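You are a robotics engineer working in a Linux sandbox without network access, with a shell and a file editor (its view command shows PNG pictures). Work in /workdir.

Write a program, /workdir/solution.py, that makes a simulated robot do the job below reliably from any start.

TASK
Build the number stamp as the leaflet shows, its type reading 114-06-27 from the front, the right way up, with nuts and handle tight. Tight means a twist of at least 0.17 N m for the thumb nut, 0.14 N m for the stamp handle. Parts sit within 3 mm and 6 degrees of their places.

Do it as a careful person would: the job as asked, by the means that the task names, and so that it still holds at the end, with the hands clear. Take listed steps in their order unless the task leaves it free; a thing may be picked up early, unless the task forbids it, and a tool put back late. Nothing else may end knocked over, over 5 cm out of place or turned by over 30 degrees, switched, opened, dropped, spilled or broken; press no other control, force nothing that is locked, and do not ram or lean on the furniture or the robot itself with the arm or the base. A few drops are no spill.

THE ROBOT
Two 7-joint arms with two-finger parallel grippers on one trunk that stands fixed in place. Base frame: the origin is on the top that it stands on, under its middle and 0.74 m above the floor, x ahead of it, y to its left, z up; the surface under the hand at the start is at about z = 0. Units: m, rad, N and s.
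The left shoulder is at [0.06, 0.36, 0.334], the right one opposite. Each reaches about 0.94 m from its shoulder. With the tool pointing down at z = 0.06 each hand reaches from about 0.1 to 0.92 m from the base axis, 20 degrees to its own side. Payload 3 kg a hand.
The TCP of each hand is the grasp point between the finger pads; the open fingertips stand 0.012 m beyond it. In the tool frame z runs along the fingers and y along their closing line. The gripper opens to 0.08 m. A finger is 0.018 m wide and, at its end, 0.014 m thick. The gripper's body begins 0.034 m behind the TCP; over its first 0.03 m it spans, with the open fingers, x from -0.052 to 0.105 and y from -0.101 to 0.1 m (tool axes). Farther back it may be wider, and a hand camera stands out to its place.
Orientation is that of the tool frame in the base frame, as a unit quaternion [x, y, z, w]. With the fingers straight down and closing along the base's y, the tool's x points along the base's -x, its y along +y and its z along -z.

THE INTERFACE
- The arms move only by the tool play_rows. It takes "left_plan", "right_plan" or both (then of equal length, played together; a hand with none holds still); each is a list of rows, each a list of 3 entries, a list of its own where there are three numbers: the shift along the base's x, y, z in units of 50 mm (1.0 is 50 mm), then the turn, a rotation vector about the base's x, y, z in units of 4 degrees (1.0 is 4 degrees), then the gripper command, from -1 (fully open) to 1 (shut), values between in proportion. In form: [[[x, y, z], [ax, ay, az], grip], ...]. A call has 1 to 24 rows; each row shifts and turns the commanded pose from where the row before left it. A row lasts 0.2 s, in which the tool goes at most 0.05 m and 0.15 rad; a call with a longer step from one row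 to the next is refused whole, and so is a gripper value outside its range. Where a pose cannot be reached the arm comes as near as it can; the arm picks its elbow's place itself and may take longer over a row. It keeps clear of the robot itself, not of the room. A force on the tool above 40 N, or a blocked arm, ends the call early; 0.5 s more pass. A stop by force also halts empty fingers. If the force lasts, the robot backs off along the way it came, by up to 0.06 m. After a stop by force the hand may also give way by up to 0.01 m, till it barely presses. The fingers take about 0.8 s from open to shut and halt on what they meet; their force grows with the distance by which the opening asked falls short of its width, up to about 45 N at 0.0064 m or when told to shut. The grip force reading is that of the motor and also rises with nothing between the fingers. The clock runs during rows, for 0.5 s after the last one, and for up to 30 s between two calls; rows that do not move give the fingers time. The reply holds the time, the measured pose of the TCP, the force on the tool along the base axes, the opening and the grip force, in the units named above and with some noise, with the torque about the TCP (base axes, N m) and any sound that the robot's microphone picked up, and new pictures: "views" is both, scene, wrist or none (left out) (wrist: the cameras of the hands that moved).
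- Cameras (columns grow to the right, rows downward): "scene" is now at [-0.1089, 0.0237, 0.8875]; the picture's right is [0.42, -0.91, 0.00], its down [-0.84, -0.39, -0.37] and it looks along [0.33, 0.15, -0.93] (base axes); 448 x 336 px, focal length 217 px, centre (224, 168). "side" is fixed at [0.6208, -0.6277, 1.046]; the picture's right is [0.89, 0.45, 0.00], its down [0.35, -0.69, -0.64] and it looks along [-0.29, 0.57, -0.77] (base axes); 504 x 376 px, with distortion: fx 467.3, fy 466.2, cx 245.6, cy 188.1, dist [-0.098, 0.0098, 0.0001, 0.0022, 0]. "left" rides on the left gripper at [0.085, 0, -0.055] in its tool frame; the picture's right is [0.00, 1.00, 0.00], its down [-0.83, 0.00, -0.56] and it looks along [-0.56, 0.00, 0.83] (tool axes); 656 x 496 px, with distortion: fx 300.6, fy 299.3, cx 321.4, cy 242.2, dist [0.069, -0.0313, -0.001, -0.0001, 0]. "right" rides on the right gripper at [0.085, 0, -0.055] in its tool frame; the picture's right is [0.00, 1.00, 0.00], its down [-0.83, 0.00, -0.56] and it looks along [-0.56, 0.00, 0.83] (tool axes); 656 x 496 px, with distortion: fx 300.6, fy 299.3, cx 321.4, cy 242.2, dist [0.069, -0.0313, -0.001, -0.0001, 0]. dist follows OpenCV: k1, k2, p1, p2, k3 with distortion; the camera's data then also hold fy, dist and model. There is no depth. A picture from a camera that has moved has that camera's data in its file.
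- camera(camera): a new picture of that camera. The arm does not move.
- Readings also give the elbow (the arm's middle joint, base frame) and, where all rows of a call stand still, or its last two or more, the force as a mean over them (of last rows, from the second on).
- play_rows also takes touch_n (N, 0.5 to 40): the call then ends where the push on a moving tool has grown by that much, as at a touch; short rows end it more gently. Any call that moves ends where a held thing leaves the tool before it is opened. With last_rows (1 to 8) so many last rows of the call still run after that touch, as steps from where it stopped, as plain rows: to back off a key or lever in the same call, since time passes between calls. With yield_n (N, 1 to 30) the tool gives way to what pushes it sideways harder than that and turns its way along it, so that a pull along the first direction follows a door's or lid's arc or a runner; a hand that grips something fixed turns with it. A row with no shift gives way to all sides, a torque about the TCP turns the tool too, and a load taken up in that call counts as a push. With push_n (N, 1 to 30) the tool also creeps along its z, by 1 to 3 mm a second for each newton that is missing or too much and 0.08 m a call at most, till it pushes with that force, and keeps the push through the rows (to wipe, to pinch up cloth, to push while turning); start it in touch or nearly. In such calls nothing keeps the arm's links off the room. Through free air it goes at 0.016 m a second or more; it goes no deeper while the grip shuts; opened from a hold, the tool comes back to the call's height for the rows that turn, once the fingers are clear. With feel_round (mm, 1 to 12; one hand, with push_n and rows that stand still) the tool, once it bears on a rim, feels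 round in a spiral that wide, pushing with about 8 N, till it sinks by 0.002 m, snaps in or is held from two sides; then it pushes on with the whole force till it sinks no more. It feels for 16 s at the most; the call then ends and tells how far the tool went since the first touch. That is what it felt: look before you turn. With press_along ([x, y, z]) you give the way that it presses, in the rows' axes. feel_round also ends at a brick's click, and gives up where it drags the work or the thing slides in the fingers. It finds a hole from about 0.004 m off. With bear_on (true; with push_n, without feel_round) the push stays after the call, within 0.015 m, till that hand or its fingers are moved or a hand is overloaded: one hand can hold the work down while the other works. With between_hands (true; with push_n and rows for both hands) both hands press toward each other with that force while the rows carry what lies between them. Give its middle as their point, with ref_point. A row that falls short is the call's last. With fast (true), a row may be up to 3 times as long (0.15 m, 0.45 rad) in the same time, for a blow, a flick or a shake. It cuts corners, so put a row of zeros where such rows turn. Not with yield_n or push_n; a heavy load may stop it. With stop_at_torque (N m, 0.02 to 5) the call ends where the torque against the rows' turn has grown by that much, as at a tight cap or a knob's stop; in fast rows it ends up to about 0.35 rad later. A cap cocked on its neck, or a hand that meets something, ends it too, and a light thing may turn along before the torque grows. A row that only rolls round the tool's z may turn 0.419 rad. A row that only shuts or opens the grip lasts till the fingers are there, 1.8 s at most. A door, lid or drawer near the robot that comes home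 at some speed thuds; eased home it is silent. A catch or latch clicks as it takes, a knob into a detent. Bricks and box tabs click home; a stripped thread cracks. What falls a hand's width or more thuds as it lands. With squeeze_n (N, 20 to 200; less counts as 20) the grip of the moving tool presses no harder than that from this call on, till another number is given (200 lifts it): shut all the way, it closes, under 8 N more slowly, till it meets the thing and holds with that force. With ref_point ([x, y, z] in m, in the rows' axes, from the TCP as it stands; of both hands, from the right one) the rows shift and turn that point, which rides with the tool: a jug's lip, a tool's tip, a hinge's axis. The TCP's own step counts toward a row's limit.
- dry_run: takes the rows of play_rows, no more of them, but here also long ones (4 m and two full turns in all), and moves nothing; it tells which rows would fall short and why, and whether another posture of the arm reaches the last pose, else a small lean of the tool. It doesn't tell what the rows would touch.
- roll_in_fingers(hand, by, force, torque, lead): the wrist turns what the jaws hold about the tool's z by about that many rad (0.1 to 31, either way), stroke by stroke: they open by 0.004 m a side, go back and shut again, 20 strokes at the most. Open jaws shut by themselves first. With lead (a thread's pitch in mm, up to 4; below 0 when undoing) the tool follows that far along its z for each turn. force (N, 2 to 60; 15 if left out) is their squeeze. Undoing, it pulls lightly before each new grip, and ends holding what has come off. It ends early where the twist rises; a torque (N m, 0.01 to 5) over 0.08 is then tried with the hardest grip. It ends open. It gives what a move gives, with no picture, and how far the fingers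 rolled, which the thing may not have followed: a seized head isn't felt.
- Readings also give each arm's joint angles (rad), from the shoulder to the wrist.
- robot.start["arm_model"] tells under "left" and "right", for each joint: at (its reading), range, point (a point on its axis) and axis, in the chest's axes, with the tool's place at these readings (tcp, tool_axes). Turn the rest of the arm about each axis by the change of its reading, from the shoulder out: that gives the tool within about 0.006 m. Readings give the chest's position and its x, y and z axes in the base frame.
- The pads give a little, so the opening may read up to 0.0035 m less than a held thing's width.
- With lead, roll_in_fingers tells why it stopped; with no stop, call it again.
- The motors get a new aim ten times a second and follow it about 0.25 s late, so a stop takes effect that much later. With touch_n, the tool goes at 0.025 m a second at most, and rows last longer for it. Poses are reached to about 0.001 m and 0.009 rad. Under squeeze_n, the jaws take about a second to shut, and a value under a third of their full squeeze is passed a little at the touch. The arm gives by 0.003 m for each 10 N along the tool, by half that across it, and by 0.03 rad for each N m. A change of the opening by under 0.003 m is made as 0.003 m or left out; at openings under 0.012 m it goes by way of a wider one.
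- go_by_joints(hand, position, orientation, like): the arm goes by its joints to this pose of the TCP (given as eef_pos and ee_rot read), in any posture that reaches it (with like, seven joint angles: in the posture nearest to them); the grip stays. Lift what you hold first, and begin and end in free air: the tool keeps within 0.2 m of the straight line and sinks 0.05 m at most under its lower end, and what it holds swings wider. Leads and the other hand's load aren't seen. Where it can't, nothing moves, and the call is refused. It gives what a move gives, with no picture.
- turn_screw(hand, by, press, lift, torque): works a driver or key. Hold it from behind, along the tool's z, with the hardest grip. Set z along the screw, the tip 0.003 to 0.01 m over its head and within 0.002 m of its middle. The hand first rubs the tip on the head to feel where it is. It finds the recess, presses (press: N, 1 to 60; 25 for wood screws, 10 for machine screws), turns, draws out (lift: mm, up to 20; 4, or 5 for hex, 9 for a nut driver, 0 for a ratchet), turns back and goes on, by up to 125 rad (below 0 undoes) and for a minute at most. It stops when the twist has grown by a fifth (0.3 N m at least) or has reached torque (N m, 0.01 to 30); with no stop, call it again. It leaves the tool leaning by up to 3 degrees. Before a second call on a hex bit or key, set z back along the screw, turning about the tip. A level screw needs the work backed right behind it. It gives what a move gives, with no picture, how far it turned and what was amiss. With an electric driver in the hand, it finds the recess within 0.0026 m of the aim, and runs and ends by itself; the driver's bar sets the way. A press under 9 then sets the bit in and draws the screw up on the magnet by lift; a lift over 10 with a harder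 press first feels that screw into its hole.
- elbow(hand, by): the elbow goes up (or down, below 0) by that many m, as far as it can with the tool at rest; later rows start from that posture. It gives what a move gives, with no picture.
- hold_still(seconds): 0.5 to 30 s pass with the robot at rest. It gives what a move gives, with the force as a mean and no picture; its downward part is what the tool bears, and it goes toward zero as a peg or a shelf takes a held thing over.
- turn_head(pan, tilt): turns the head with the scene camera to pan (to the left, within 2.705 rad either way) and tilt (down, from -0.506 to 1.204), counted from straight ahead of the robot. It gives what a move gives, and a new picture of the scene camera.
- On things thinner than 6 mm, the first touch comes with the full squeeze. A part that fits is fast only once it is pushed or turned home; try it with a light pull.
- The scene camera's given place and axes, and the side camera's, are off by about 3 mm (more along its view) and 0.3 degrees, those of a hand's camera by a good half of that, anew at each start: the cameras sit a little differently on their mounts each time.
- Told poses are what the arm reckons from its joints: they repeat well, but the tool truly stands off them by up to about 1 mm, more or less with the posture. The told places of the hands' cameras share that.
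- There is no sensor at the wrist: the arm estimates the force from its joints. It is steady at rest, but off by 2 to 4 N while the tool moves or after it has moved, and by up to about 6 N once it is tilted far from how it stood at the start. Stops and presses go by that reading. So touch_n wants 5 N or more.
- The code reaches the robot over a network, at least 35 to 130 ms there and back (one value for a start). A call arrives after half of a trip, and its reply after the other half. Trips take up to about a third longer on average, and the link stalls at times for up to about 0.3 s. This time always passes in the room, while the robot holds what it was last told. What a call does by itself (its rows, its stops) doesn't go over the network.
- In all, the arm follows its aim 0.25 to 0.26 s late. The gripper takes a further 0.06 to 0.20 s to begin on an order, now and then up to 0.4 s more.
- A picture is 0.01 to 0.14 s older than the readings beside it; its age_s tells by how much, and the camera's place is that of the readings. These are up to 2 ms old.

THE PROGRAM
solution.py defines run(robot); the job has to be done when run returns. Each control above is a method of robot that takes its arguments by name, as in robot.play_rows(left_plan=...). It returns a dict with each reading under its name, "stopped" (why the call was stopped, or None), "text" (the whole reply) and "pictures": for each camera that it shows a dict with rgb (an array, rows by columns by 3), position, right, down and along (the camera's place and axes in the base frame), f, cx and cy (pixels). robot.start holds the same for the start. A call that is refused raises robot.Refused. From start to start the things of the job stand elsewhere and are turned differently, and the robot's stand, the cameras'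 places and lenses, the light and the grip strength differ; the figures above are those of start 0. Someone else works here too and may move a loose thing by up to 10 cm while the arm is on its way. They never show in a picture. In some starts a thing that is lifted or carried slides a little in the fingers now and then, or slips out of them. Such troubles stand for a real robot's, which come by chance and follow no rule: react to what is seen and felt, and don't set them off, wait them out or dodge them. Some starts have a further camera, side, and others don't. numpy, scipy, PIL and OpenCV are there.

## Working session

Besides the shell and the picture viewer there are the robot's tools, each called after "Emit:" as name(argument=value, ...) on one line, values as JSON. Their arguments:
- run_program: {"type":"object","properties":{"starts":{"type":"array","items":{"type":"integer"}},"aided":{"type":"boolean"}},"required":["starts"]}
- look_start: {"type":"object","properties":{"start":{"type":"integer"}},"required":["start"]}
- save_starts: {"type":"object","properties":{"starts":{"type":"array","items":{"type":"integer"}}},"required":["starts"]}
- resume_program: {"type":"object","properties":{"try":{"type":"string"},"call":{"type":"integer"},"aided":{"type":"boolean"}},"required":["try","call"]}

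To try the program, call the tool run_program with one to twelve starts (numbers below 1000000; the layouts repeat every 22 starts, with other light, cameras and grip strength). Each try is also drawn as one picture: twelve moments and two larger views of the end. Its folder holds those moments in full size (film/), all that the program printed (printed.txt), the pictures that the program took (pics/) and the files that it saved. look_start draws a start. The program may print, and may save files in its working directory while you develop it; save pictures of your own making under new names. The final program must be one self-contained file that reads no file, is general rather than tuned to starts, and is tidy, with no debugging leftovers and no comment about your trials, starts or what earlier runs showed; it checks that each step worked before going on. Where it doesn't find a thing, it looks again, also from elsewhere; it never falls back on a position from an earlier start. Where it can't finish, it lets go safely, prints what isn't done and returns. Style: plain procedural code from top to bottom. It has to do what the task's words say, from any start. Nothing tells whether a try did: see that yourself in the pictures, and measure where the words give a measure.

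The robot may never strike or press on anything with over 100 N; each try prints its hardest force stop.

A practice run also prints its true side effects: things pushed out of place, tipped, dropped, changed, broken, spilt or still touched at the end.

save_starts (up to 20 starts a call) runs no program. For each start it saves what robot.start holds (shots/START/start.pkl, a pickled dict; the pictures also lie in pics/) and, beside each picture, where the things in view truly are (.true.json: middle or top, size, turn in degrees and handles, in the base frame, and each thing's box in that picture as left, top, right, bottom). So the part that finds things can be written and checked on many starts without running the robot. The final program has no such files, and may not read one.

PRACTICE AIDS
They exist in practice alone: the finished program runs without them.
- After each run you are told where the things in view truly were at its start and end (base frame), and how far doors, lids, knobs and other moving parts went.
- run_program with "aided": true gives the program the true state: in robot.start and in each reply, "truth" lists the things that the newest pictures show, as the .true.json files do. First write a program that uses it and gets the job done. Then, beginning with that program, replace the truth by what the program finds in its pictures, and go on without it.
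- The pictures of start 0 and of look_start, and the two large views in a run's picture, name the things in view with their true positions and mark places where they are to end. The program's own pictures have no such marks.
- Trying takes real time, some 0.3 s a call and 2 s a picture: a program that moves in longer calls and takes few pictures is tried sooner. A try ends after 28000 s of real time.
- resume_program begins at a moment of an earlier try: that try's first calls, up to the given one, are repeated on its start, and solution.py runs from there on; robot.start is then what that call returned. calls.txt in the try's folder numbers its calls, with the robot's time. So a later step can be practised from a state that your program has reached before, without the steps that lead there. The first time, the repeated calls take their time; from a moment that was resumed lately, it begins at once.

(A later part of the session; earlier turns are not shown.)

```bash
cd /workdir/dev && cat p8_hand.py p9_job.py
```

```text
# ---------------------------------------------------------------- handling parts

def shows(name, view, T, met):
    """Whether a view bears out that a part is at a fitted pose: by its edges, and by its label or colour."""
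    if is_fallen(name, T) or name == "cover":
        return met > 0.45
    if kind(name) == "type":
        return met > 0.5 and read_label([view], T)[1] > 0.55
    z, _, _, (x0, x1, y0, y1) = LOOKS[kind(name)][:4]
    x, y = np.meshgrid(np.linspace(x0, x1, 12), np.linspace(y0, y1, 6))
    colour = likeness([view], carry(T, np.stack([x, y, 0 * x + z], 2)), name).mean()
    trace("colour", name, float(colour))
    return met > (0.45 if colour > 0.08 else 0.62)


def shift_to_fit(name, view, T, reach):
    """Fits a part that may have been shifted by up to reach and turned a little, but not lifted or tipped."""
    turn = 0 if kind(name) in SCREWED and not is_fallen(name, T) else 0.006 * reach
    return fit(name, [view], T, (reach, reach, 0, 0, 0, turn), (3, 3, 0, 0, 0, turn))


def sight(name, hand):
    """Looks at a part that is thought to be at its known place. Tells whether it is."""
    view = look(hand)
    T, met = shift_to_fit(name, view, state["places"][name], 7)
    if name == "frame":
        slots_along = [shift_to_fit(name, view, T @ place(PITCH * k), 2) for k in (0, -1, 1)]
        T, met = max(slots_along, key=lambda found: found[1] + 0.3 * tab_shows([view], found[0]))
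    if not shows(name, view, T, met):
        trace("not sighted", name, float(met), view["n"])
        state["misses"].append(middle_of(name, T))
        lose(name)
        return False
    if kind(name) == "type" and not is_fallen(name, T):
        sign, _, T = read_label([view], T)
        if sign != state["signs"][name] and name in state["taken"]:
            lose(name)
            name = f"type {len(POCKETS) + len(state['signs'])}"
            state["taken"].add(name)
        state["signs"][name] = sign
    note(name, T)
    return True


def refit_held(hand, view, upright=True):
    """Corrects where the held part sits in the fingers. One that was taken upright is also tried as sunk or swung."""
    name, in_hand = state["held"][hand]
    tool, long = view["tool"], name in LONG
    pads = place(*tool[:3, 3], np.arctan2(-tool[0, 1], tool[1, 1]))
    turn, sway = 0.01 * (kind(name) not in SCREWED), 0.03 * (name == "handle")
    T, met = fit(name, [view], tool @ in_hand, (0,) * 6, (0.3 * long, 1, 1, turn, turn, turn), pads)
    if upright and met < 0.7:
        slid, slid_met = fit(name, [view], tool @ in_hand, (6 * long, 0, 7, 4 * sway, 0.2, 0), (2 * long, 1, 2, 0.01 + sway, 0.05, turn), pads)
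        slid_met > met + 0.1 and trace("slid?", float(met), float(slid_met), (inv(tool) @ slid)[:3, 3] - in_hand[:3, 3], np.degrees(lean_of(slid)))
        if slid_met > met + 0.2:
            T = slid
    state["held"][hand], view["held"][name] = (name, inv(tool) @ T), T
    held_truth(hand, view, met)


def come_over(hand, way):
    """Takes the arm to the handiest of the postures from which it can come down in a way that was planned."""
    return travel(hand, way["Q"][np.argmin(way["costs"] + detour(way["Q"], joints(hand)))])


def let_go(hand, jaws):
    name, in_hand = state["held"].pop(hand)
    note(name, tool_pose(hand) @ in_hand)
    set_jaws(hand, jaws)
    rise(hand)


def take(name, plan):
    """Grips a part as planned. Tells whether it is in the hand, or None where the plan is not to blame."""
    hand, G, planned, sign = plan["hand"], plan["G"], state["places"][name], state["signs"].get(name)
    set_jaws(hand, plan["take"]["jaws"])
    if not travel(hand, plan["q"]):
        return False
    if not sight(name, hand):
        return False
    if name not in state["places"] or state["signs"].get(name) != sign:
        return None
    T = state["places"][name]
    shift, turn = difference(planned, T)
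    if norm(shift) > 8 or norm(turn) > 0.15:
        return None
    if not in_reach(hand, rows_to(hand, as_gripped(name, T, plan["width"]) @ G, 8)):
        trace("out of reach")
        return False
    glide(hand, place(*18 * plan["take"]["out"]) @ as_gripped(name, T, plan["width"]) @ G, 8)
    closer, met = shift_to_fit(name, look(hand), T, 2)
    T = as_gripped(name, closer if met > 0.45 else T, plan["width"])
    if glide(hand, place(*3 * plan["take"]["out"]) @ T @ G, 8, touch_n=8):
        glide(hand, T @ G, 2, touch_n=6)
    shift, turn = difference(T @ G, tool_pose(hand))
    trace("at grasp", shift, np.degrees(turn))
    if norm(shift) > 3.5 or norm(turn) > 0.06:
        return False
    set_jaws(hand, 0)
    stand(hand, 3)
    if abs(opening(hand) - plan["width"]) > 3.5:
        trace("bad grip", opening(hand))
        set_jaws(hand, plan["take"]["jaws"])
        state["misses"].append(middle_of(name, T))
        lose(name)
        return False
    turn = 0 if kind(name) in SCREWED else 0.02
    T, _ = fit(name, [look(hand)], T, (0,) * 6, (1.5, 1.5, 0, 0, 0, turn))
    in_hand = inv(tool_pose(hand)) @ T
    state["held"][hand] = name, in_hand
    state["taken"].add(name)
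    del state["places"][name]
    return True


def refit_host(host, view):
    T, met = fit(host, [view], state["places"][host], (3, 3, 0, 0, 0, 0.01), (2, 2, 0.3 * (host == "frame"), 0, 0, 0.01))
    if met > 0.4:
        state["places"][host] = T
        state["places"].update({name: T @ seat for name, seat in state["built"].items()})
    return met > 0.4


def line_up(hand, host, seat, height):
    """Looks at the held part and its host and moves it to a height over its seat. Gives the tool's pose at the seat, or None."""
    view = look(hand)
    refit_held(hand, view)
    name, in_hand = state["held"][hand]
    if name != "frame":
        refit_host(host, view)
    aim = state["places"][host] @ seat @ inv(in_hand)
    if kind(name) in SCREWED and lean_of(view["held"][name]) > 0.06:
        return None
    return aim if in_reach(hand, rows_to(hand, aim, 6)) and glide(hand, raised(aim, height), 6) else None


def sink(hand, aim, entry):
    """Lowers the tool to a pose from the height at which its load enters. Tells whether it got there; else it goes back up."""
    if entry < 5 or glide(hand, raised(aim, 3), 2, touch_n=7):
        glide(hand, raised(aim, -2.5 if entry < 5 else -5), 1, touch_n=7)
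    tell("down", hand); trace("err", difference(aim, tool_pose(hand))[0], np.degrees(difference(aim, tool_pose(hand))[1]))
    short = tool_pose(hand)[2, 3] - aim[2, 3]
    if short > 2.5:
        glide(hand, raised(tool_pose(hand), entry + 2 - short), 4)
    return short <= 2.5


def insert(hand, host, seat, entry):
    """Puts the held part onto a seat, given in its host's axes. Where it catches on a rim, it is tried a little to each side."""
    offsets = sorted(itertools.product(range(-2, 3), repeat=2), key=lambda offset: np.hypot(offset[0], 1.5 * offset[1]))
    for count, twist in ((1, 0), (11, 0), (21, 0.005), (21, -0.005)):
        for height in (entry + 7, entry + 2):
            aim = line_up(hand, host, seat, height) if hand in state["held"] else None
            if aim is None:
                trace("can't line up")
                return False
        goal = state["places"][host] @ seat
        for x, y in offsets[:count]:
            probe = goal @ place(x, y, 0, twist) @ inv(goal) @ aim
            if x or y or twist:
                trace("probe", x, y, twist)
                glide(hand, raised(probe, entry + 2), 2)
            if sink(hand, probe, entry) or hand not in state["held"]:
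                return hand in state["held"]
    return False


def bring(plan, host, seat, entry):
    """Lifts the gripped part and takes it to its seat. Tells whether it is there, and still in the hand."""
    hand = plan["hand"]
    rise(hand)
    return hand in state["held"] and come_over(hand, plan["put"]) and insert(hand, host, seat, entry)


def set_down(hand, plan):
    """Puts the held part on the bench: where a relay was planned, else on any bare place that the hand can get to."""
    name, in_hand = state["held"][hand]
    fallen = is_fallen(name, plan["start"])
    attitude = plan["start"] if fallen else spin(2, yaw_of(tool_pose(hand) @ in_hand))
    goals = [laid(name, spot, spin(2, turn) @ attitude) for spot in free_spots(name) for turn in (0, 0.8, -0.8, 1.6, -1.6)]
    for goal in [plan["goal"]] * ("direct" not in plan) + goals:
        way = access(name, hand, goal, plan["G"], plan["width"], (0, 3, 6, 11, 16))
        if way["cost"] < np.inf and box_gap(goal @ shape(name)["solids"], obstacles()) > 5 and come_over(hand, way):
            refit_held(hand, look(hand), not fallen)
            aim = raised(goal, way["drop"]) @ inv(state["held"][hand][1])
            if in_reach(hand, rows_to(hand, aim, 8)):
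                if glide(hand, raised(aim, 14), 8):
                    glide(hand, raised(aim, -2), 2, touch_n=6)
                if hand in state["held"]:
                    let_go(hand, way["jaws"])
                    note(name, place(*state["places"][name][:2, 3], 0, yaw_of(goal)))
                    if fallen:
                        lose(name)
        if hand not in state["held"]:
            return
    abandon(hand)


def abandon(hand):
    """Lowers the held part where it is till it touches, and lets go of it."""
    name, T = state["held"][hand][0], tool_pose(hand)
    glide(hand, raised(T, -lowest(T @ tool_solids(hand))), 5, touch_n=6)
    if hand in state["held"]:
        let_go(hand, opening(hand) + 12)
        lose(name)


def drag(hand, plan):
    """Leads the held frame along the bench as planned."""
    offset = place(*difference(plan["path"][0] @ plan["G"], tool_pose(hand))[0])
    for goal in offset @ plan["path"][1:] @ plan["G"]:
        if not (hand in state["held"] and in_reach(hand, rows_to(hand, goal, 7)) and glide(hand, goal, 7)):
            break
    if hand in state["held"]:
        let_go(hand, plan["put"]["jaws"])
        if lean_of(plan["path"][0]) > 0.05:
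            lose("frame")


def is_seated(name, hand, goal):
    """Looks whether a part sits at its goal, a type with its sign the right way up, and notes its pose."""
    view = look(hand)
    if kind(name) == "type":
        sign, match, T = read_label([view], goal, 3)
        seated = sign == state["signs"][name] and match > 0.55 and np.allclose(T, goal)
        trace("seated", name, seated, sign, float(match))
    else:
        T, met = fit(name, [view], goal, (2, 2, 0, 0, 0, 0), (2, 2, 2, 0.02, 0.02, 0.03))
        shift, turn = difference(goal, T)
        seated = shows(name, view, T, met) and np.abs(shift).max() < 2.4 and norm(turn) < 0.07
        trace("seated", name, seated, shift, np.degrees(turn), float(met))
    note(name, place(*T[:2, 3], goal[2, 3], yaw_of(T)))
    if not seated:
        lose(name)
    return seated


def plan_step(name, goals, barred, plumb):
    """A part's next move: straight to one of its goals where that is handy, else to a better place on the bench.

    A nut or handle that is on its stud may have taken the thread, so it is only gripped anew and never lifted.
    """
    T = state["places"][name]
    if plumb and norm(middle_of(name, T) - middle_of(name, goals[0])) < 9 and lean_of(T) < 0.5:
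        note(name, raised(goals[0], T[2, 3] - goals[0][2, 3]))
        plan = plan_move(name, state["places"][name], goals[:1], barred, plumb=True)
        return plan and {**plan, "direct": True, "on stud": True}
    if is_fallen(name, T):
        return plan_roll(T, barred) if name == "frame" else None if name == "cover" else plan_tipping(name, T, barred)
    plan = None if name == "cover" and abs(T[2, 1]) > 0.05 else plan_move(name, T, goals, barred, 5.5, plumb=plumb)
    if plan:
        return {**plan, "direct": True}
    plans = [plan_relay(name, T, goals, barred, plumb)]
    if name == "frame" and not (plans[0] and plans[0]["cost"] < 4):
        plans.append(plan_drag(T, goals, barred))
    return min(filter(None, plans), key=lambda plan: plan["cost"], default=None)


def deliver(name, host, seats, entry, finish, plumb=False):
    """Brings a part to one of its seats on a host, by way of the bench where need be, and finishes it there."""
    barred, sign, stuck = [], state["signs"].get(name), 0
    for _ in range(24):
        if name not in state["places"] and not locate(name) or state["signs"].get(name) != sign:
            return False
        plan = plan_step(name, [state["places"][host] @ seat for seat in seats], barred, plumb)
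        T = state["places"][name]
        if not plan:
            trace("no plan", name, T[:3].ravel())
            stuck += 1
            if stuck == 3:
                return False
            lose(name)
            barred.clear()
            continue
        hand, seat, direct = plan["hand"], inv(state["places"][host]) @ plan["goal"], "direct" in plan
        trace("=====", name, sign, "direct" if direct else "drag" if "path" in plan else "relay %.0f->%.0f" % (np.degrees(lean_of(T)), np.degrees(lean_of(plan["goal"]))), hand, plan["cost"], plan["G"][:3].ravel(), plan["take"]["jaws"], plan["put"]["jaws"], T[:3, 3])
        if direct and name in LONG and come_over(hand, plan["put"]):
            refit_host(host, look(hand))
        taken = take(name, plan)
        if taken is False:
            barred.append((hand, as_gripped(name, T, plan["width"]) @ plan["G"]))
        elif taken and "path" in plan:
            drag(hand, plan)
        elif taken and direct:
            fitted = "on stud" in plan or bring(plan, host, seat, entry)
            if fitted and finish(name, plan, state["places"][host] @ seat):
                if host == "frame":
                    state["built"][name] = seat
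                    note(name, state["places"][host] @ seat)
                return True
            if hand in state["held"] or fitted and plumb:
                barred.append((hand, plan["goal"] @ plan["G"]))
        rise(hand)
        if hand in state["held"]:
            set_down(hand, plan)
    return False


def leave(name, plan, goal):
    let_go(plan["hand"], plan["put"]["jaws"])
    return is_seated(name, plan["hand"], goal)


# ---------------------------------------------------------------- the job

TEXT = "114-06-27"
TWIST = {"nut": 0.2, "handle": 0.17}  # N m, a little over the 0.17 and 0.14 that count as tight
THREAD = 5.5  # how far a nut or the handle goes down its stud, at 1 mm a turn


def roll(hand, way):
    """Rolls the upright tool about its axis as far as the wrist has room, clockwise for way 1. Gives the angle."""
    row = [[0, 0, 0], list(way * tool_pose(hand)[:3, 2] * np.degrees(ROLL_STEP) / 4), state["grip"][hand]]
    rows = [row] * stroke_rows(hand, joints(hand), way, obstacles())[0]
    while rows and not in_reach(hand, rows):
        rows = rows[:-2]
    return ROLL_STEP * len(rows) if rows and not call("play_rows", **{hand + "_plan": rows})["stopped"] else 0.0


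def regrip(hand, point, width):
    """Centres the open, upright jaws on a point and shuts them. Tells whether they meet a thing of this width."""
    glide(hand, place(*point, yaw_of(tool_pose(hand) @ DOWN)) @ DOWN, 4, touch_n=12)
    set_jaws(hand, 0)
    return abs(opening(hand) - width) < 3.5


def run_down(name, plan, home, angle):
    """Turns a gripped part by strokes till the jaws slip on it. Tells whether the wrist then feels it tight."""
    hand, turned = plan["hand"], 0.0
    for strokes in range(60):
        turned += roll(hand, 1)
        if turned < 0.7 * (strokes - 1):
            trace("no roll room")
            return False
        set_jaws(hand, plan["width"] + 8)
        roll(hand, -1)
        if not regrip(hand, carry(home, [0, 0, plan["G"][2, 3] + max(0.5, THREAD - 1 - turned / 6)]), plan["width"]):
            return False
        if turned > angle:
            break
    stopped = call("roll_in_fingers", hand=hand, by=3, force=60, torque=TWIST[kind(name)], lead=1.0)["stopped"]
    st("checked %s" % stopped, hand, name, home)
    return "torque asked for" in (stopped or "")


def screw_home(name, plan, goal):
    """Screws a part that is held on its stud down. Tells whether it is tight and lies on what it clamps."""
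    hand, home, angle = plan["hand"], raised(goal, -THREAD), 54
    del state["held"][hand]
    note(name, home)
    st("contact", hand, name, home)
    roll(hand, -1)
    for _ in range(4):
        tight = run_down(name, plan, home, angle)
        set_jaws(hand, plan["put"]["jaws"])
        rise(hand)
        view = look(hand)
        T, met = fit(name, [view], raised(home, 3), (0, 0, 5, 0, 0, 0), (0.5, 0.5, 2, 0, 0, 0))
        gap = T[2, 3] - home[2, 3]
        trace("screwed", name, tight, float(gap), float(met), shows(name, view, T, met))
        if tight and gap < 2.5:
            return True
        if not regrip(hand, carry(home, [0, 0, plan["G"][2, 3] + 2]), plan["width"]):
            break
        angle = 8 + 7 * max(gap, 0)
    set_jaws(hand, plan["put"]["jaws"])
    lose(name)
    return False


def fill(slot):
    """Puts one of the loose type that bear the right sign into a slot of the frame. Tells whether it did."""
    names = [name for name, sign in state["signs"].items() if sign == TEXT[slot] and name not in state["built"]]
    names.sort(key=lambda name: name not in state["places"])
    return any(deliver(name, "frame", [place(PITCH * (slot - 4), 0, -2)], 17, leave) for name in names)


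def set_type():
    """Fills the slots from the left, and comes back to those that stay empty. Gives the ones that still are."""
    empty = range(len(TEXT))
    for again in range(3):
        if again and empty:
            read_rack(close_views(state["places"]["rack"][:3, 3]))
        empty = [slot for slot in empty if not fill(slot)]
    return empty


def round_seats(x, z):
    return [place(x, 0, z, yaw) for yaw in np.radians(ROUND)]


def build():
    """Does the leaflet's steps in their order. Gives what is left undone, or None."""
    clear_the_way()
    missing = survey()
    checkpoint("survey")
    if missing:
        return f"nothing is built, as the {missing} can't be found"
    if not deliver("frame", "jig", [place(z=17)], 7, leave):
        return "the frame is not in the jig, and nothing is built on it"
    checkpoint("frame")
    empty = set_type()
    if empty:
        return f"the type {' '.join(TEXT[slot] for slot in empty)}, the cover, the nuts and the handle are not fitted"
    checkpoint("type")
    if not deliver("cover", "frame", [place(z=34), place(z=34, yaw=np.pi)], 13, leave):
        return "the cover, the nuts and the handle are not fitted"
    checkpoint("cover")
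    for name, x in (("nut 1", -STUD), ("nut 2", STUD)):
        if not deliver(name, "frame", round_seats(x, 45), 3, screw_home, plumb=True):
            return "the nuts are not both tight, and the handle is not fitted"
    checkpoint("nuts")
    if not deliver("handle", "frame", round_seats(0, 47.5), 3, screw_home, plumb=True):
        return "the handle is not tight"
    return None


def run(robot):
    state.update(robot=robot, reading=robot.start, places={}, missing={}, misses=[], held={}, signs={}, built={},
                 taken=set(), calibrated=set(), grip=dict.fromkeys(OTHER, -1.0), parked=dict.fromkeys(OTHER),
                 mount=dict.fromkeys(OTHER, np.eye(4)))
    begin(robot)
    try:
        undone = build()
    except robot.Refused as why:
        undone = f"the stamp is unfinished, as the robot refused a move: {why}"
    trace("RESULT", undone)
    print(f"Not done: {undone}." if undone else f"The stamp is built and reads {TEXT}.")
    for hand in list(state["held"]):
        abandon(hand)
    for hand in OTHER:
        if not state["parked"][hand]:
            park(hand)
```

```bash
cd /workdir/dev && cat p3_vision.py p4_parts.py
```

```text
# ---------------------------------------------------------------- pictures

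CAMERA = np.array([[0, -0.8264, -0.5631, 85], [1, 0, 0, 0], [0, -0.5631, 0.8264, -55], [0, 0, 0, 1]])


def make_view(hand, picture, tool, gap, arms):
    """A picture with its camera's pose and a mask of the pixels that the robot itself leaves free."""
    axes = np.array([picture["right"], picture["down"], picture["along"]]).T
    tool = tool.copy()
    tool[:3, :3] = Rotation.from_matrix(axes @ CAMERA[:3, :3].T).as_matrix()
    view = {"hand": hand, "tool": tool, "gap": gap, "eye": tool @ state["mount"][hand] @ CAMERA,
            "image": cv2.GaussianBlur(np.asarray(picture["rgb"], np.float32), (0, 0), 0.6),
            "focal": np.array([picture["f"], picture.get("fy", picture["f"])]),
            "centre": np.array([picture["cx"], picture["cy"]]), "dist": picture.get("dist", np.zeros(5)),
            "held": {name: tool @ in_hand for name, in_hand in filter(None, [state["held"].get(hand)])}}
    free = np.zeros(view["image"].shape[:2], np.uint8)
    free[4:-4, 4:-4] = 1
    outlines = []
    for s in (1, -1):
        pad = corners(boxes((-8, 9, s * (gap / 2 + 0.3), s * (gap / 2 + 14.5), -7, 9)))[0]
        neck = corners(boxes((-10, 10, s * (gap / 2 + 8), s * (gap / 2 + 16), -6.5, -5)))[0]
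        root = corners(boxes((-13, 13, s * (gap / 2 + 8), s * (gap / 2 + 28), -45, -25)))[0]
        outlines += [carry(tool, pad), carry(tool, np.vstack([neck, root]))]
    round_about = np.array([d for d in itertools.product((-1, 0, 1), repeat=3) if any(d)], float)
    round_about /= norm(round_about, axis=1, keepdims=True)
    own = arm_balls(hand, arms[hand])[np.r_[LINK <= 3, True, True]]
    for *centre, radius in np.vstack([MAST, own, arm_balls(OTHER[hand], arms[OTHER[hand]])]):
        if carry(inv(view["eye"]), centre)[2] > radius + 20:
            outlines.append(centre + radius * round_about)
    for outline in outlines:
        cv2.fillConvexPoly(free, cv2.convexHull(np.round(project(view, outline)).astype(np.int32)), 0)
    view["free"] = cv2.erode(free, np.ones((3, 3), np.uint8))
    return view


def look(hand):
    picture = state["robot"].camera(camera=hand)["pictures"][hand]
    return make_view(hand, picture, tool_pose(hand), opening(hand), {h: joints(h) for h in OTHER})


def project(view, points):
    seen = carry(inv(view["eye"]), points)
    x, y = np.moveaxis(seen[..., :2] / np.maximum(seen[..., 2:], 1), -1, 0)
    k1, k2, p1, p2 = view["dist"][:4]
    r = np.minimum(x * x + y * y, 2.4)
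    bend = 1 + k1 * r + k2 * r * r
    u, v = x * bend + p2 * (r + 2 * x * x) + 2 * p1 * x * y, y * bend + p1 * (r + 2 * y * y) + 2 * p2 * x * y
    pixels = np.stack([u, v], -1) * view["focal"] + view["centre"]
    return np.where(seen[..., 2:] > 15, np.clip(pixels, -9000, 9000), -9000)


def sample(image, pixels, way=cv2.INTER_LINEAR):
    grid = pixels.reshape(len(pixels), -1, 2).astype(np.float32)
    return cv2.remap(image, grid[..., 0], grid[..., 1], way).reshape(pixels.shape[:-1] + image.shape[2:])


def is_free(view, pixels):
    return sample(view["free"], pixels, cv2.INTER_NEAREST) > 0 if pixels.size else np.zeros(pixels.shape[:-1], bool)


def entries(starts, ends, solids, inset=0.0):
    """For each box, the share of the way from each start to its end at which the box is met; above 1 where it isn't."""
    half = norm(solids[:, :3, :3], axis=1)[:, None]
    axes = solids[:, :3, :3] / half
    start, way = (starts - solids[:, None, :3, 3]) @ axes, (ends - starts) @ axes + 1e-9
    near, far = (inset - half - start) / way, (half - inset - start) / way
    enter = np.maximum(np.minimum(near, far).max(2), 0)
    return np.where(enter < np.maximum(near, far).min(2), enter, np.inf)


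def covered(points, eye, solids):
    """Whether a box stands between each point and the eye."""
    return (entries(points, eye, solids, 0.2) < 1).any(0)


def line(start, end, spacing=3.0):
    """Points along an edge, each with the edge's direction."""
    start, way = np.array(start, float), np.subtract(end, start)
    count = max(2, int(norm(way) / spacing))
    return np.c_[start + np.outer((np.arange(count) + 1) / (count + 1), way), np.tile(way / norm(way), (count, 1))]


def rectangle(x0, x1, y0, y1, z, spacing=3.0):
    ends = [(x0, y0, z), (x1, y0, z), (x1, y1, z), (x0, y1, z)]
    return np.vstack([line(ends[k - 1], ends[k], spacing) for k in range(4)])


def ring(x, z, radius, count):
    a = np.arange(count) * 2 * np.pi / count
    return np.c_[x + radius * np.cos(a), radius * np.sin(a), z + 0 * a, -np.sin(a), np.cos(a), 0 * a]


def edge_profiles(view, T, edges, reach):
    """For each edge point: its pixel, its normal, the colour steps across it and how it moves with the pose."""
    def pixels_at(pose, shift=0.0):
        return project(view, carry(pose, edges[:, :3] + shift * edges[:, 3:]))
    pixels = pixels_at(T)
    along = pixels_at(T, 0.1) - pixels
    along /= norm(along, axis=1, keepdims=True) + 1e-9
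    normal = along[:, ::-1] * [-1, 1]
    across = np.arange(-reach - 1, reach + 1.01, 0.5)
    grid = (pixels[:, None, None] + across[:, None, None] * normal[:, None, None]
            + np.array([-1.5, 0, 1.5])[:, None] * along[:, None, None])
    colours = 16 * np.sqrt(np.maximum(sample(view["image"], grid, cv2.INTER_CUBIC).mean(2), 0) + 10)
    steps = norm(colours[:, 2:] - colours[:, :-2], axis=2)
    steps *= is_free(view, grid[:, 1:-1, 1])
    motion = np.stack([((pixels_at(T @ nudge(1e-3 * unit)) - pixels) * normal).sum(1) * 1e3 for unit in np.eye(6)], 1)
    return steps, motion


def gather(views, T, edges_of, reach):
    found = [edge_profiles(view, T, edges, reach) for view in views for edges in [edges_of(view, T)] if len(edges)]
    return [np.concatenate(part) for part in zip(*found)] if found else (np.zeros((0, int(4 * reach) + 3)), np.zeros((0, 6)))


def search(views, T, edges_of, play):
    """The pose within the play (rows of steps in the part's axes) whose edges meet most colour steps."""
    _, motion = gather(views, T, edges_of, 1)
    if len(motion) < 8:
        return T
    widths = np.percentile(np.abs(motion @ play.T), 90, axis=0)
    reach = int(min(widths.sum() + 3, 70))
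    steps, motion = gather(views, T, edges_of, reach)
    steps = steps / (steps + 6)
    steps = cv2.GaussianBlur(steps, (0, 1), 1.2) - cv2.GaussianBlur(steps, (0, 1), 6)
    pick = np.linspace(0, len(steps) - 1, min(len(steps), 500)).astype(int)
    grain = max(1.5, (np.prod(2 * widths + 1) / 12000) ** (1 / len(play)))
    shares = np.array(list(itertools.product(*[np.linspace(-1, 1, 2 * int(np.ceil(w / grain)) + 1) for w in widths])))
    index = np.clip(np.rint(2 * (shares @ play @ motion[pick].T + reach) + 1), 0, steps.shape[1] - 1).astype(int)
    score = steps[pick, index].sum(1) * (1 - 0.08 * (shares ** 2).mean(1))
    return T @ nudge(shares[score.argmax()] @ play)


def refine(views, T, edges_of, play):
    """Draws the edges onto the nearest colour steps. Gives the pose and the share of edge points that found one."""
    moved, met = np.zeros(len(play)), 0.0
    for reach in (4, 3, 2, 2):
        steps, motion = gather(views, T, edges_of, reach)
        if len(steps) < 8:
            return T, 0.0
        across = np.arange(-reach, reach + 0.01, 0.5)
        peaks = np.where((steps[:, 1:-1] >= steps[:, :-2]) & (steps[:, 1:-1] > steps[:, 2:]), steps[:, 1:-1], 0)
        best = (peaks * np.exp(-(across / reach) ** 2)).argmax(1)
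        before, top, after = (steps[np.arange(len(steps)), best + k] for k in range(3))
        offset = across[best] + 0.25 * (before - after) / np.minimum(before - 2 * top + after, -1e-6)
        strength = np.where(peaks.max(1) > 2.5, np.minimum(top / 10, 1), 0)
        offset = np.clip(offset, -reach, reach)
        J, step = motion @ play.T, np.zeros(len(play))
        for _ in range(8):
            weight = strength / (1 + ((offset - J @ step) / (0.3 * reach)) ** 2)
            step = np.linalg.solve(J.T @ (weight[:, None] * J) + 2 * np.eye(len(play)), J.T @ (weight * offset) - 2 * moved)
        T, moved = T @ nudge(step @ play), moved + step
        met = np.mean(np.minimum(2 * strength, 1) * (np.abs(offset - J @ step) < 0.9))
    return T, met


# ---------------------------------------------------------------- the parts

STUD, PITCH = 100.0, 18.0
LONG, SCREWED = ("frame", "cover"), ("nut", "handle")
FINGER_EDGES = [((9.1, 1.5, 8.75), (9.3, 8.0, 8.7)), ((8.66, 9.35, 7.0), (8.72, 9.33, -7.5)),
                ((-7.45, 1.5, -6.45), (-7.68, 7.0, -6.48)), ((7.86, 7.94, -6.22), (-6.14, 7.92, -6.23)),
                ((8.61, 14.38, 6.5), (8.68, 14.42, -5.5)), ((-9.4, 9.87, -9.6), (-10.11, 15.45, -19.28)),
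                ((8.98, 17.26, -8.75), (9.73, 21.93, -16.93))]
BULB = [(8.6, 16), (11.9, 20), (14.3, 24.5), (14.75, 29), (14.4, 33), (12.5, 35.5), (10.6, 36)]


def turned(x, profile, count):
    """Rings (x, radius, z, normal) of the round surface that a smooth profile of (radius, z) sweeps."""
    curve = CubicSpline(np.arange(len(profile)), profile)
    along = np.linspace(0, len(profile) - 1, count)
    return np.c_[np.full(count, x), curve(along), curve(along, 1)[:, ::-1] * [1, -1]]


def silhouette(rings, eye):
    """The points, with directions, where the sight from an eye grazes a round surface."""
    x, radius, z, outward, upward = rings.T
    bearing, far = np.arctan2(eye[1], eye[0] - x), np.hypot(eye[1], eye[0] - x)
    cosine = (radius - upward * (eye[2] - z) / np.maximum(outward, 1e-6)) / np.maximum(far, 1e-6)
    found = []
    for s in (1, -1):
        a = bearing + s * np.arccos(np.clip(cosine, -1, 1))
        points = np.c_[x + radius * np.cos(a), radius * np.sin(a), z]
        ways = np.cross(eye - points, np.c_[outward * np.cos(a), outward * np.sin(a), upward])
        found.append(np.c_[points, ways / norm(ways, axis=1, keepdims=True)][np.abs(cosine) < 1])
    return np.vstack(found)


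def drums(*steps):
    """Boxes that together fill round bodies, each given as x, radius, z0, z1."""
    return np.concatenate([place(x) @ spin(2, np.arange(6) * np.pi / 6) @ boxes((-0.966 * r, 0.966 * r, -0.26 * r, 0.26 * r, z0, z1))
                           for x, r, z0, z1 in steps])


def outline(spans, edges, skin=(), **paint):
    """A part's boxes, its sharp edges, its round surfaces, and the boxes that show, by colour and all together."""
    paint = {colour: boxes(*spans) if solids is None else solids for colour, solids in paint.items()}
    return {"solids": boxes(*spans), "edges": np.vstack(edges), "skin": np.vstack([np.zeros((0, 5)), *skin]), "paint": paint,
            "screens": np.concatenate(list(paint.values()))}


def jig_shape():
    spans = [(-129.5, 129.5, -34, 34, 0, 13.8), (-118.5, 118.5, 16.9, 20.2, 0, 23.7), (-152, 152, -11.5, 11.5, 0, 4)]
    edges = [rectangle(-129.3, 129.3, -33.9, 33.9, 13.8, 4), rectangle(-129.5, 129.5, -34, 34, 0, 6)]
    for s in (1, -1):
        spans += [(s * 10.6, s * 118.5, -20.2, -16.9, 0, 23.7), (s * 115, s * 118.5, -20.2, 20.2, 0, 23.7),
                  (s * 88, s * 115, -16.9, 16.9, 0, 16.8), (s * 137, s * 147, -5, 5, 0, 7)]
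        edges += [line((s * 88.1, -16.9, 16.8), (s * 88.1, 16.9, 16.8)), line((s * 152, -11.5, 3), (s * 152, 11.5, 3))]
        edges += [line((s * 130, y, 3), (s * 152, y, 3)) for y in (-11.5, 11.5)]
        for x, y in ((118.5, 20.2), (115, 16.9)):
            edges += [line((0, y, 23.6), (s * x, y, 23.6), 4), line((s * 10.6, -y, 23.6), (s * x, -y, 23.6), 4),
                      line((s * x, -y, 23.6), (s * x, y, 23.6), 2)]
    return outline(spans, edges, slate=None)


def frame_shape():
    spans = [(-114, 114, -16, 16, 0, 14.8), (-9, 9, -30, -16, 0, 6)]
    edges = [rectangle(-114, 114, -16, 16, 14.7), rectangle(-114, 114, -16, 16, 0, 5), rectangle(-9, 9, -30, -15, 5.8, 2),
             rectangle(-9, 9, -30, -16, 0, 2)]
    edges += [rectangle(k * PITCH - x, k * PITCH + x, -y, y, z) for k in range(-4, 5) for x, y, z in ((7.5, 10.5, 14.7), (7.4, 7.2, 0))]
    skin, yellow, grey = [], spans[:1], []
    for x in (-STUD, STUD):
        spans += [(x - 7.3, x + 7.3, -7.3, 7.3, 0, 33.2), (x - 3, x + 3, -3, 3, 0, 46)]
        yellow.append((x - 5.3, x + 5.3, -5.3, 5.3, 1, 33.2))
        grey.append((x - 2.2, x + 2.2, -2.2, 2.2, 1, 45))
        edges += [ring(x, 33.2, 7.2, 16), ring(x, 46, 2.1, 8)]
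        skin += [turned(x, [(7.3, 17), (7.3, 32)], 7), turned(x, [(3, 35), (3, 44)], 6)]
    return outline(spans, edges, skin, yellow=boxes(*yellow), red=boxes(spans[1]), grey=boxes(*grey))


def type_shape():
    edges = [rectangle(-6.1, 6.1, -8.75, 8.75, 36, 1.2), rectangle(-7, 7, -10, 10, 4.9, 1.5), rectangle(-5, 5, -6, 6, 0, 2)]
    edges += [line((x, y, 5), (x, y, 35), 2.5) for x in (-6.9, 6.9) for y in (-9.9, 9.9)]
    return outline([(-7, 7, -10, 10, 0, 36)], edges, beech=boxes((-7, 7, -10, 10, 4.9, 36)), red=boxes((-5, 5, -6, 6, 0, 5)),
                   grey=boxes((-6, 6, -8.7, 8.7, 35, 36.1), (-6, 6, -10.1, -9, 19, 35)))


def cover_shape():
    edges = [rectangle(-114, 114, -15, 15, 5.5), rectangle(-114, 114, -15, 15, 0.5, 6), ring(0, 8.4, 6.4, 32),
             ring(-STUD, 5.5, 3.5, 16), ring(STUD, 5.5, 3.5, 16)]
    return outline([(-114, 114, -15, 15, 0, 5.5), (-6.5, 6.5, -6.5, 6.5, 0, 8.4), (-3, 3, -3, 3, 0, 15)], edges,
                   clear=boxes((-114, 114, -15, 15, 0.5, 5.5)))


def nut_shape():
    edges = [ring(0, 15, 10.6, 48), ring(0, 15, 3, 24), ring(0, 4.3, 11, 32), ring(0, 0, 8, 32), ring(0, 0, 3, 24)]
    return outline([(-11.5, 11.5, -11.5, 11.5, 4, 15), (-8, 8, -8, 8, 0, 4)], edges,
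                   [turned(0, [(11.4, 5), (11.4, 14)], 6), turned(0, [(8, 1), (8, 3)], 2)], grey=drums((0, 10.8, 4.3, 15), (0, 8, 0, 4.3)))


def handle_shape():
    return outline([(-9, 9, -9, 9, 0, 18), (-15, 15, -15, 15, 18, 36)], [ring(0, 0, 9, 32)],
                   [turned(0, BULB, 60), turned(0, [(9, 1), (9, 9)], 6)],
                   red=drums((0, 8.5, 0, 20), (0, 11.5, 20, 35), (0, 14, 24.5, 33)))


def leaflet_shape():
    board = place(y=-96.5) @ spin(0, -0.47) @ boxes((-210, 210, 0, 5, 0, 297))
    part = outline([(-210, 210, -96, 97, 0, 3), (-210, 210, -20, 97, 0, 150)], [line((-210, -96.5, 2), (210, -96.5, 2), 6)]
                   + [line((x, -96.5, 2), (x, 38, 265), 6) for x in (-210, 210)], grey=board)
    return {**part, "solids": np.concatenate([part["solids"], board])}


SHAPES = {
    "jig": jig_shape(), "frame": frame_shape(), "type": type_shape(), "cover": cover_shape(), "nut": nut_shape(),
    "handle": handle_shape(), "leaflet": leaflet_shape(),
    "rack": outline([(-90, 90, -80, 80, 0, 16)], [rectangle(-90, 90, -80, 80, 16, 5), rectangle(-90, 90, -80, 80, 0, 8)], oak=None),
    "rest": outline([(-66, -54, -23, 23, 0, 12), (54, 66, -23, 23, 0, 12), (-54, 54, -5, 5, 0, 4)],
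                    [rectangle(-66, -54, -23, 23, 12), rectangle(54, 66, -23, 23, 12), rectangle(-54, 54, -5, 5, 4)], oak=None),
}


def kind(name):
    return name.split()[0]


def shape(name):
    return SHAPES[kind(name)]


def edges_facing(name, eye):
    """The edges that a part shows to an eye, which is given in the part's axes."""
    edges = np.vstack([shape(name)["edges"], silhouette(shape(name)["skin"], eye)])
    if name == "handle" and norm(eye[:2]) < 0.3 * abs(eye[2] - 29):
        edges = np.vstack([edges, ring(0, 29, 14.75, 48)])
    return edges[~covered(edges[:, :3], eye, shape(name)["screens"])]


def edges_in_sight(name):
    """Gives the function that lists which of a part's edges a view shows when the part has a pose."""
    def edges_of(view, T):
        edges = edges_facing(name, carry(inv(T), view["eye"][:3, 3]))
        edges = edges[is_free(view, project(view, carry(T, edges[:, :3])))]
        others = [P @ shape(other)["screens"] for other, P in {**state["places"], **view["held"]}.items()
                  if other != name and other != "cover" and norm(P[:3, 3] - T[:3, 3]) < 330]
        return edges[~covered(carry(T, edges[:, :3]), view["eye"][:3, 3], np.concatenate([boxes()] + others))]
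    return edges_of


def play_about(T, pivot, sizes):
    """Steps of these sizes along and about a pivot pose's axes, written in the axes of the part at T."""
    local = inv(T) @ pivot
    shifts = np.c_[local[:3, :3].T, np.zeros((3, 3))]
    turns = np.c_[np.cross(local[:3, 3], local[:3, :3].T), local[:3, :3].T]
    return (np.vstack([shifts, turns]) * np.array(sizes)[:, None])[np.nonzero(sizes)]


def fit(name, views, T, wide, fine, pivot=None):
    """Fits a part to views: a search over the wide play, then a refinement within the fine one."""
    edges_of = edges_in_sight(name)
    if pivot is None:
        pivot = place(*T[:3, 3], yaw_of(T))
    if any(wide):
        T = search(views, T, edges_of, play_about(T, pivot, wide))
    return refine(views, T, edges_of, play_about(T, pivot, fine))


def finger_edges(view, _):
    half = [0, view["gap"] / 2, 0]
    return np.vstack([line(np.add(a, half) * [1, s, 1], np.add(b, half) * [1, s, 1], 1.2)
                      for s in (1, -1) for a, b in FINGER_EDGES])


def camera_mount(views):
    """How the camera sits on its mount, found from where its own fingers show, and how well they fit."""
    bare = [{**view, "eye": CAMERA, "free": np.ones_like(view["free"])} for view in views]
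    T = search(bare, np.eye(4), finger_edges, np.diag([4.5, 4.5, 5.5, 0, 0, 0])[:3])
    T, met = refine(bare, T, finger_edges, np.diag([2, 2, 2, 0.003, 0.003, 0.003]))
    return inv(T), met
```

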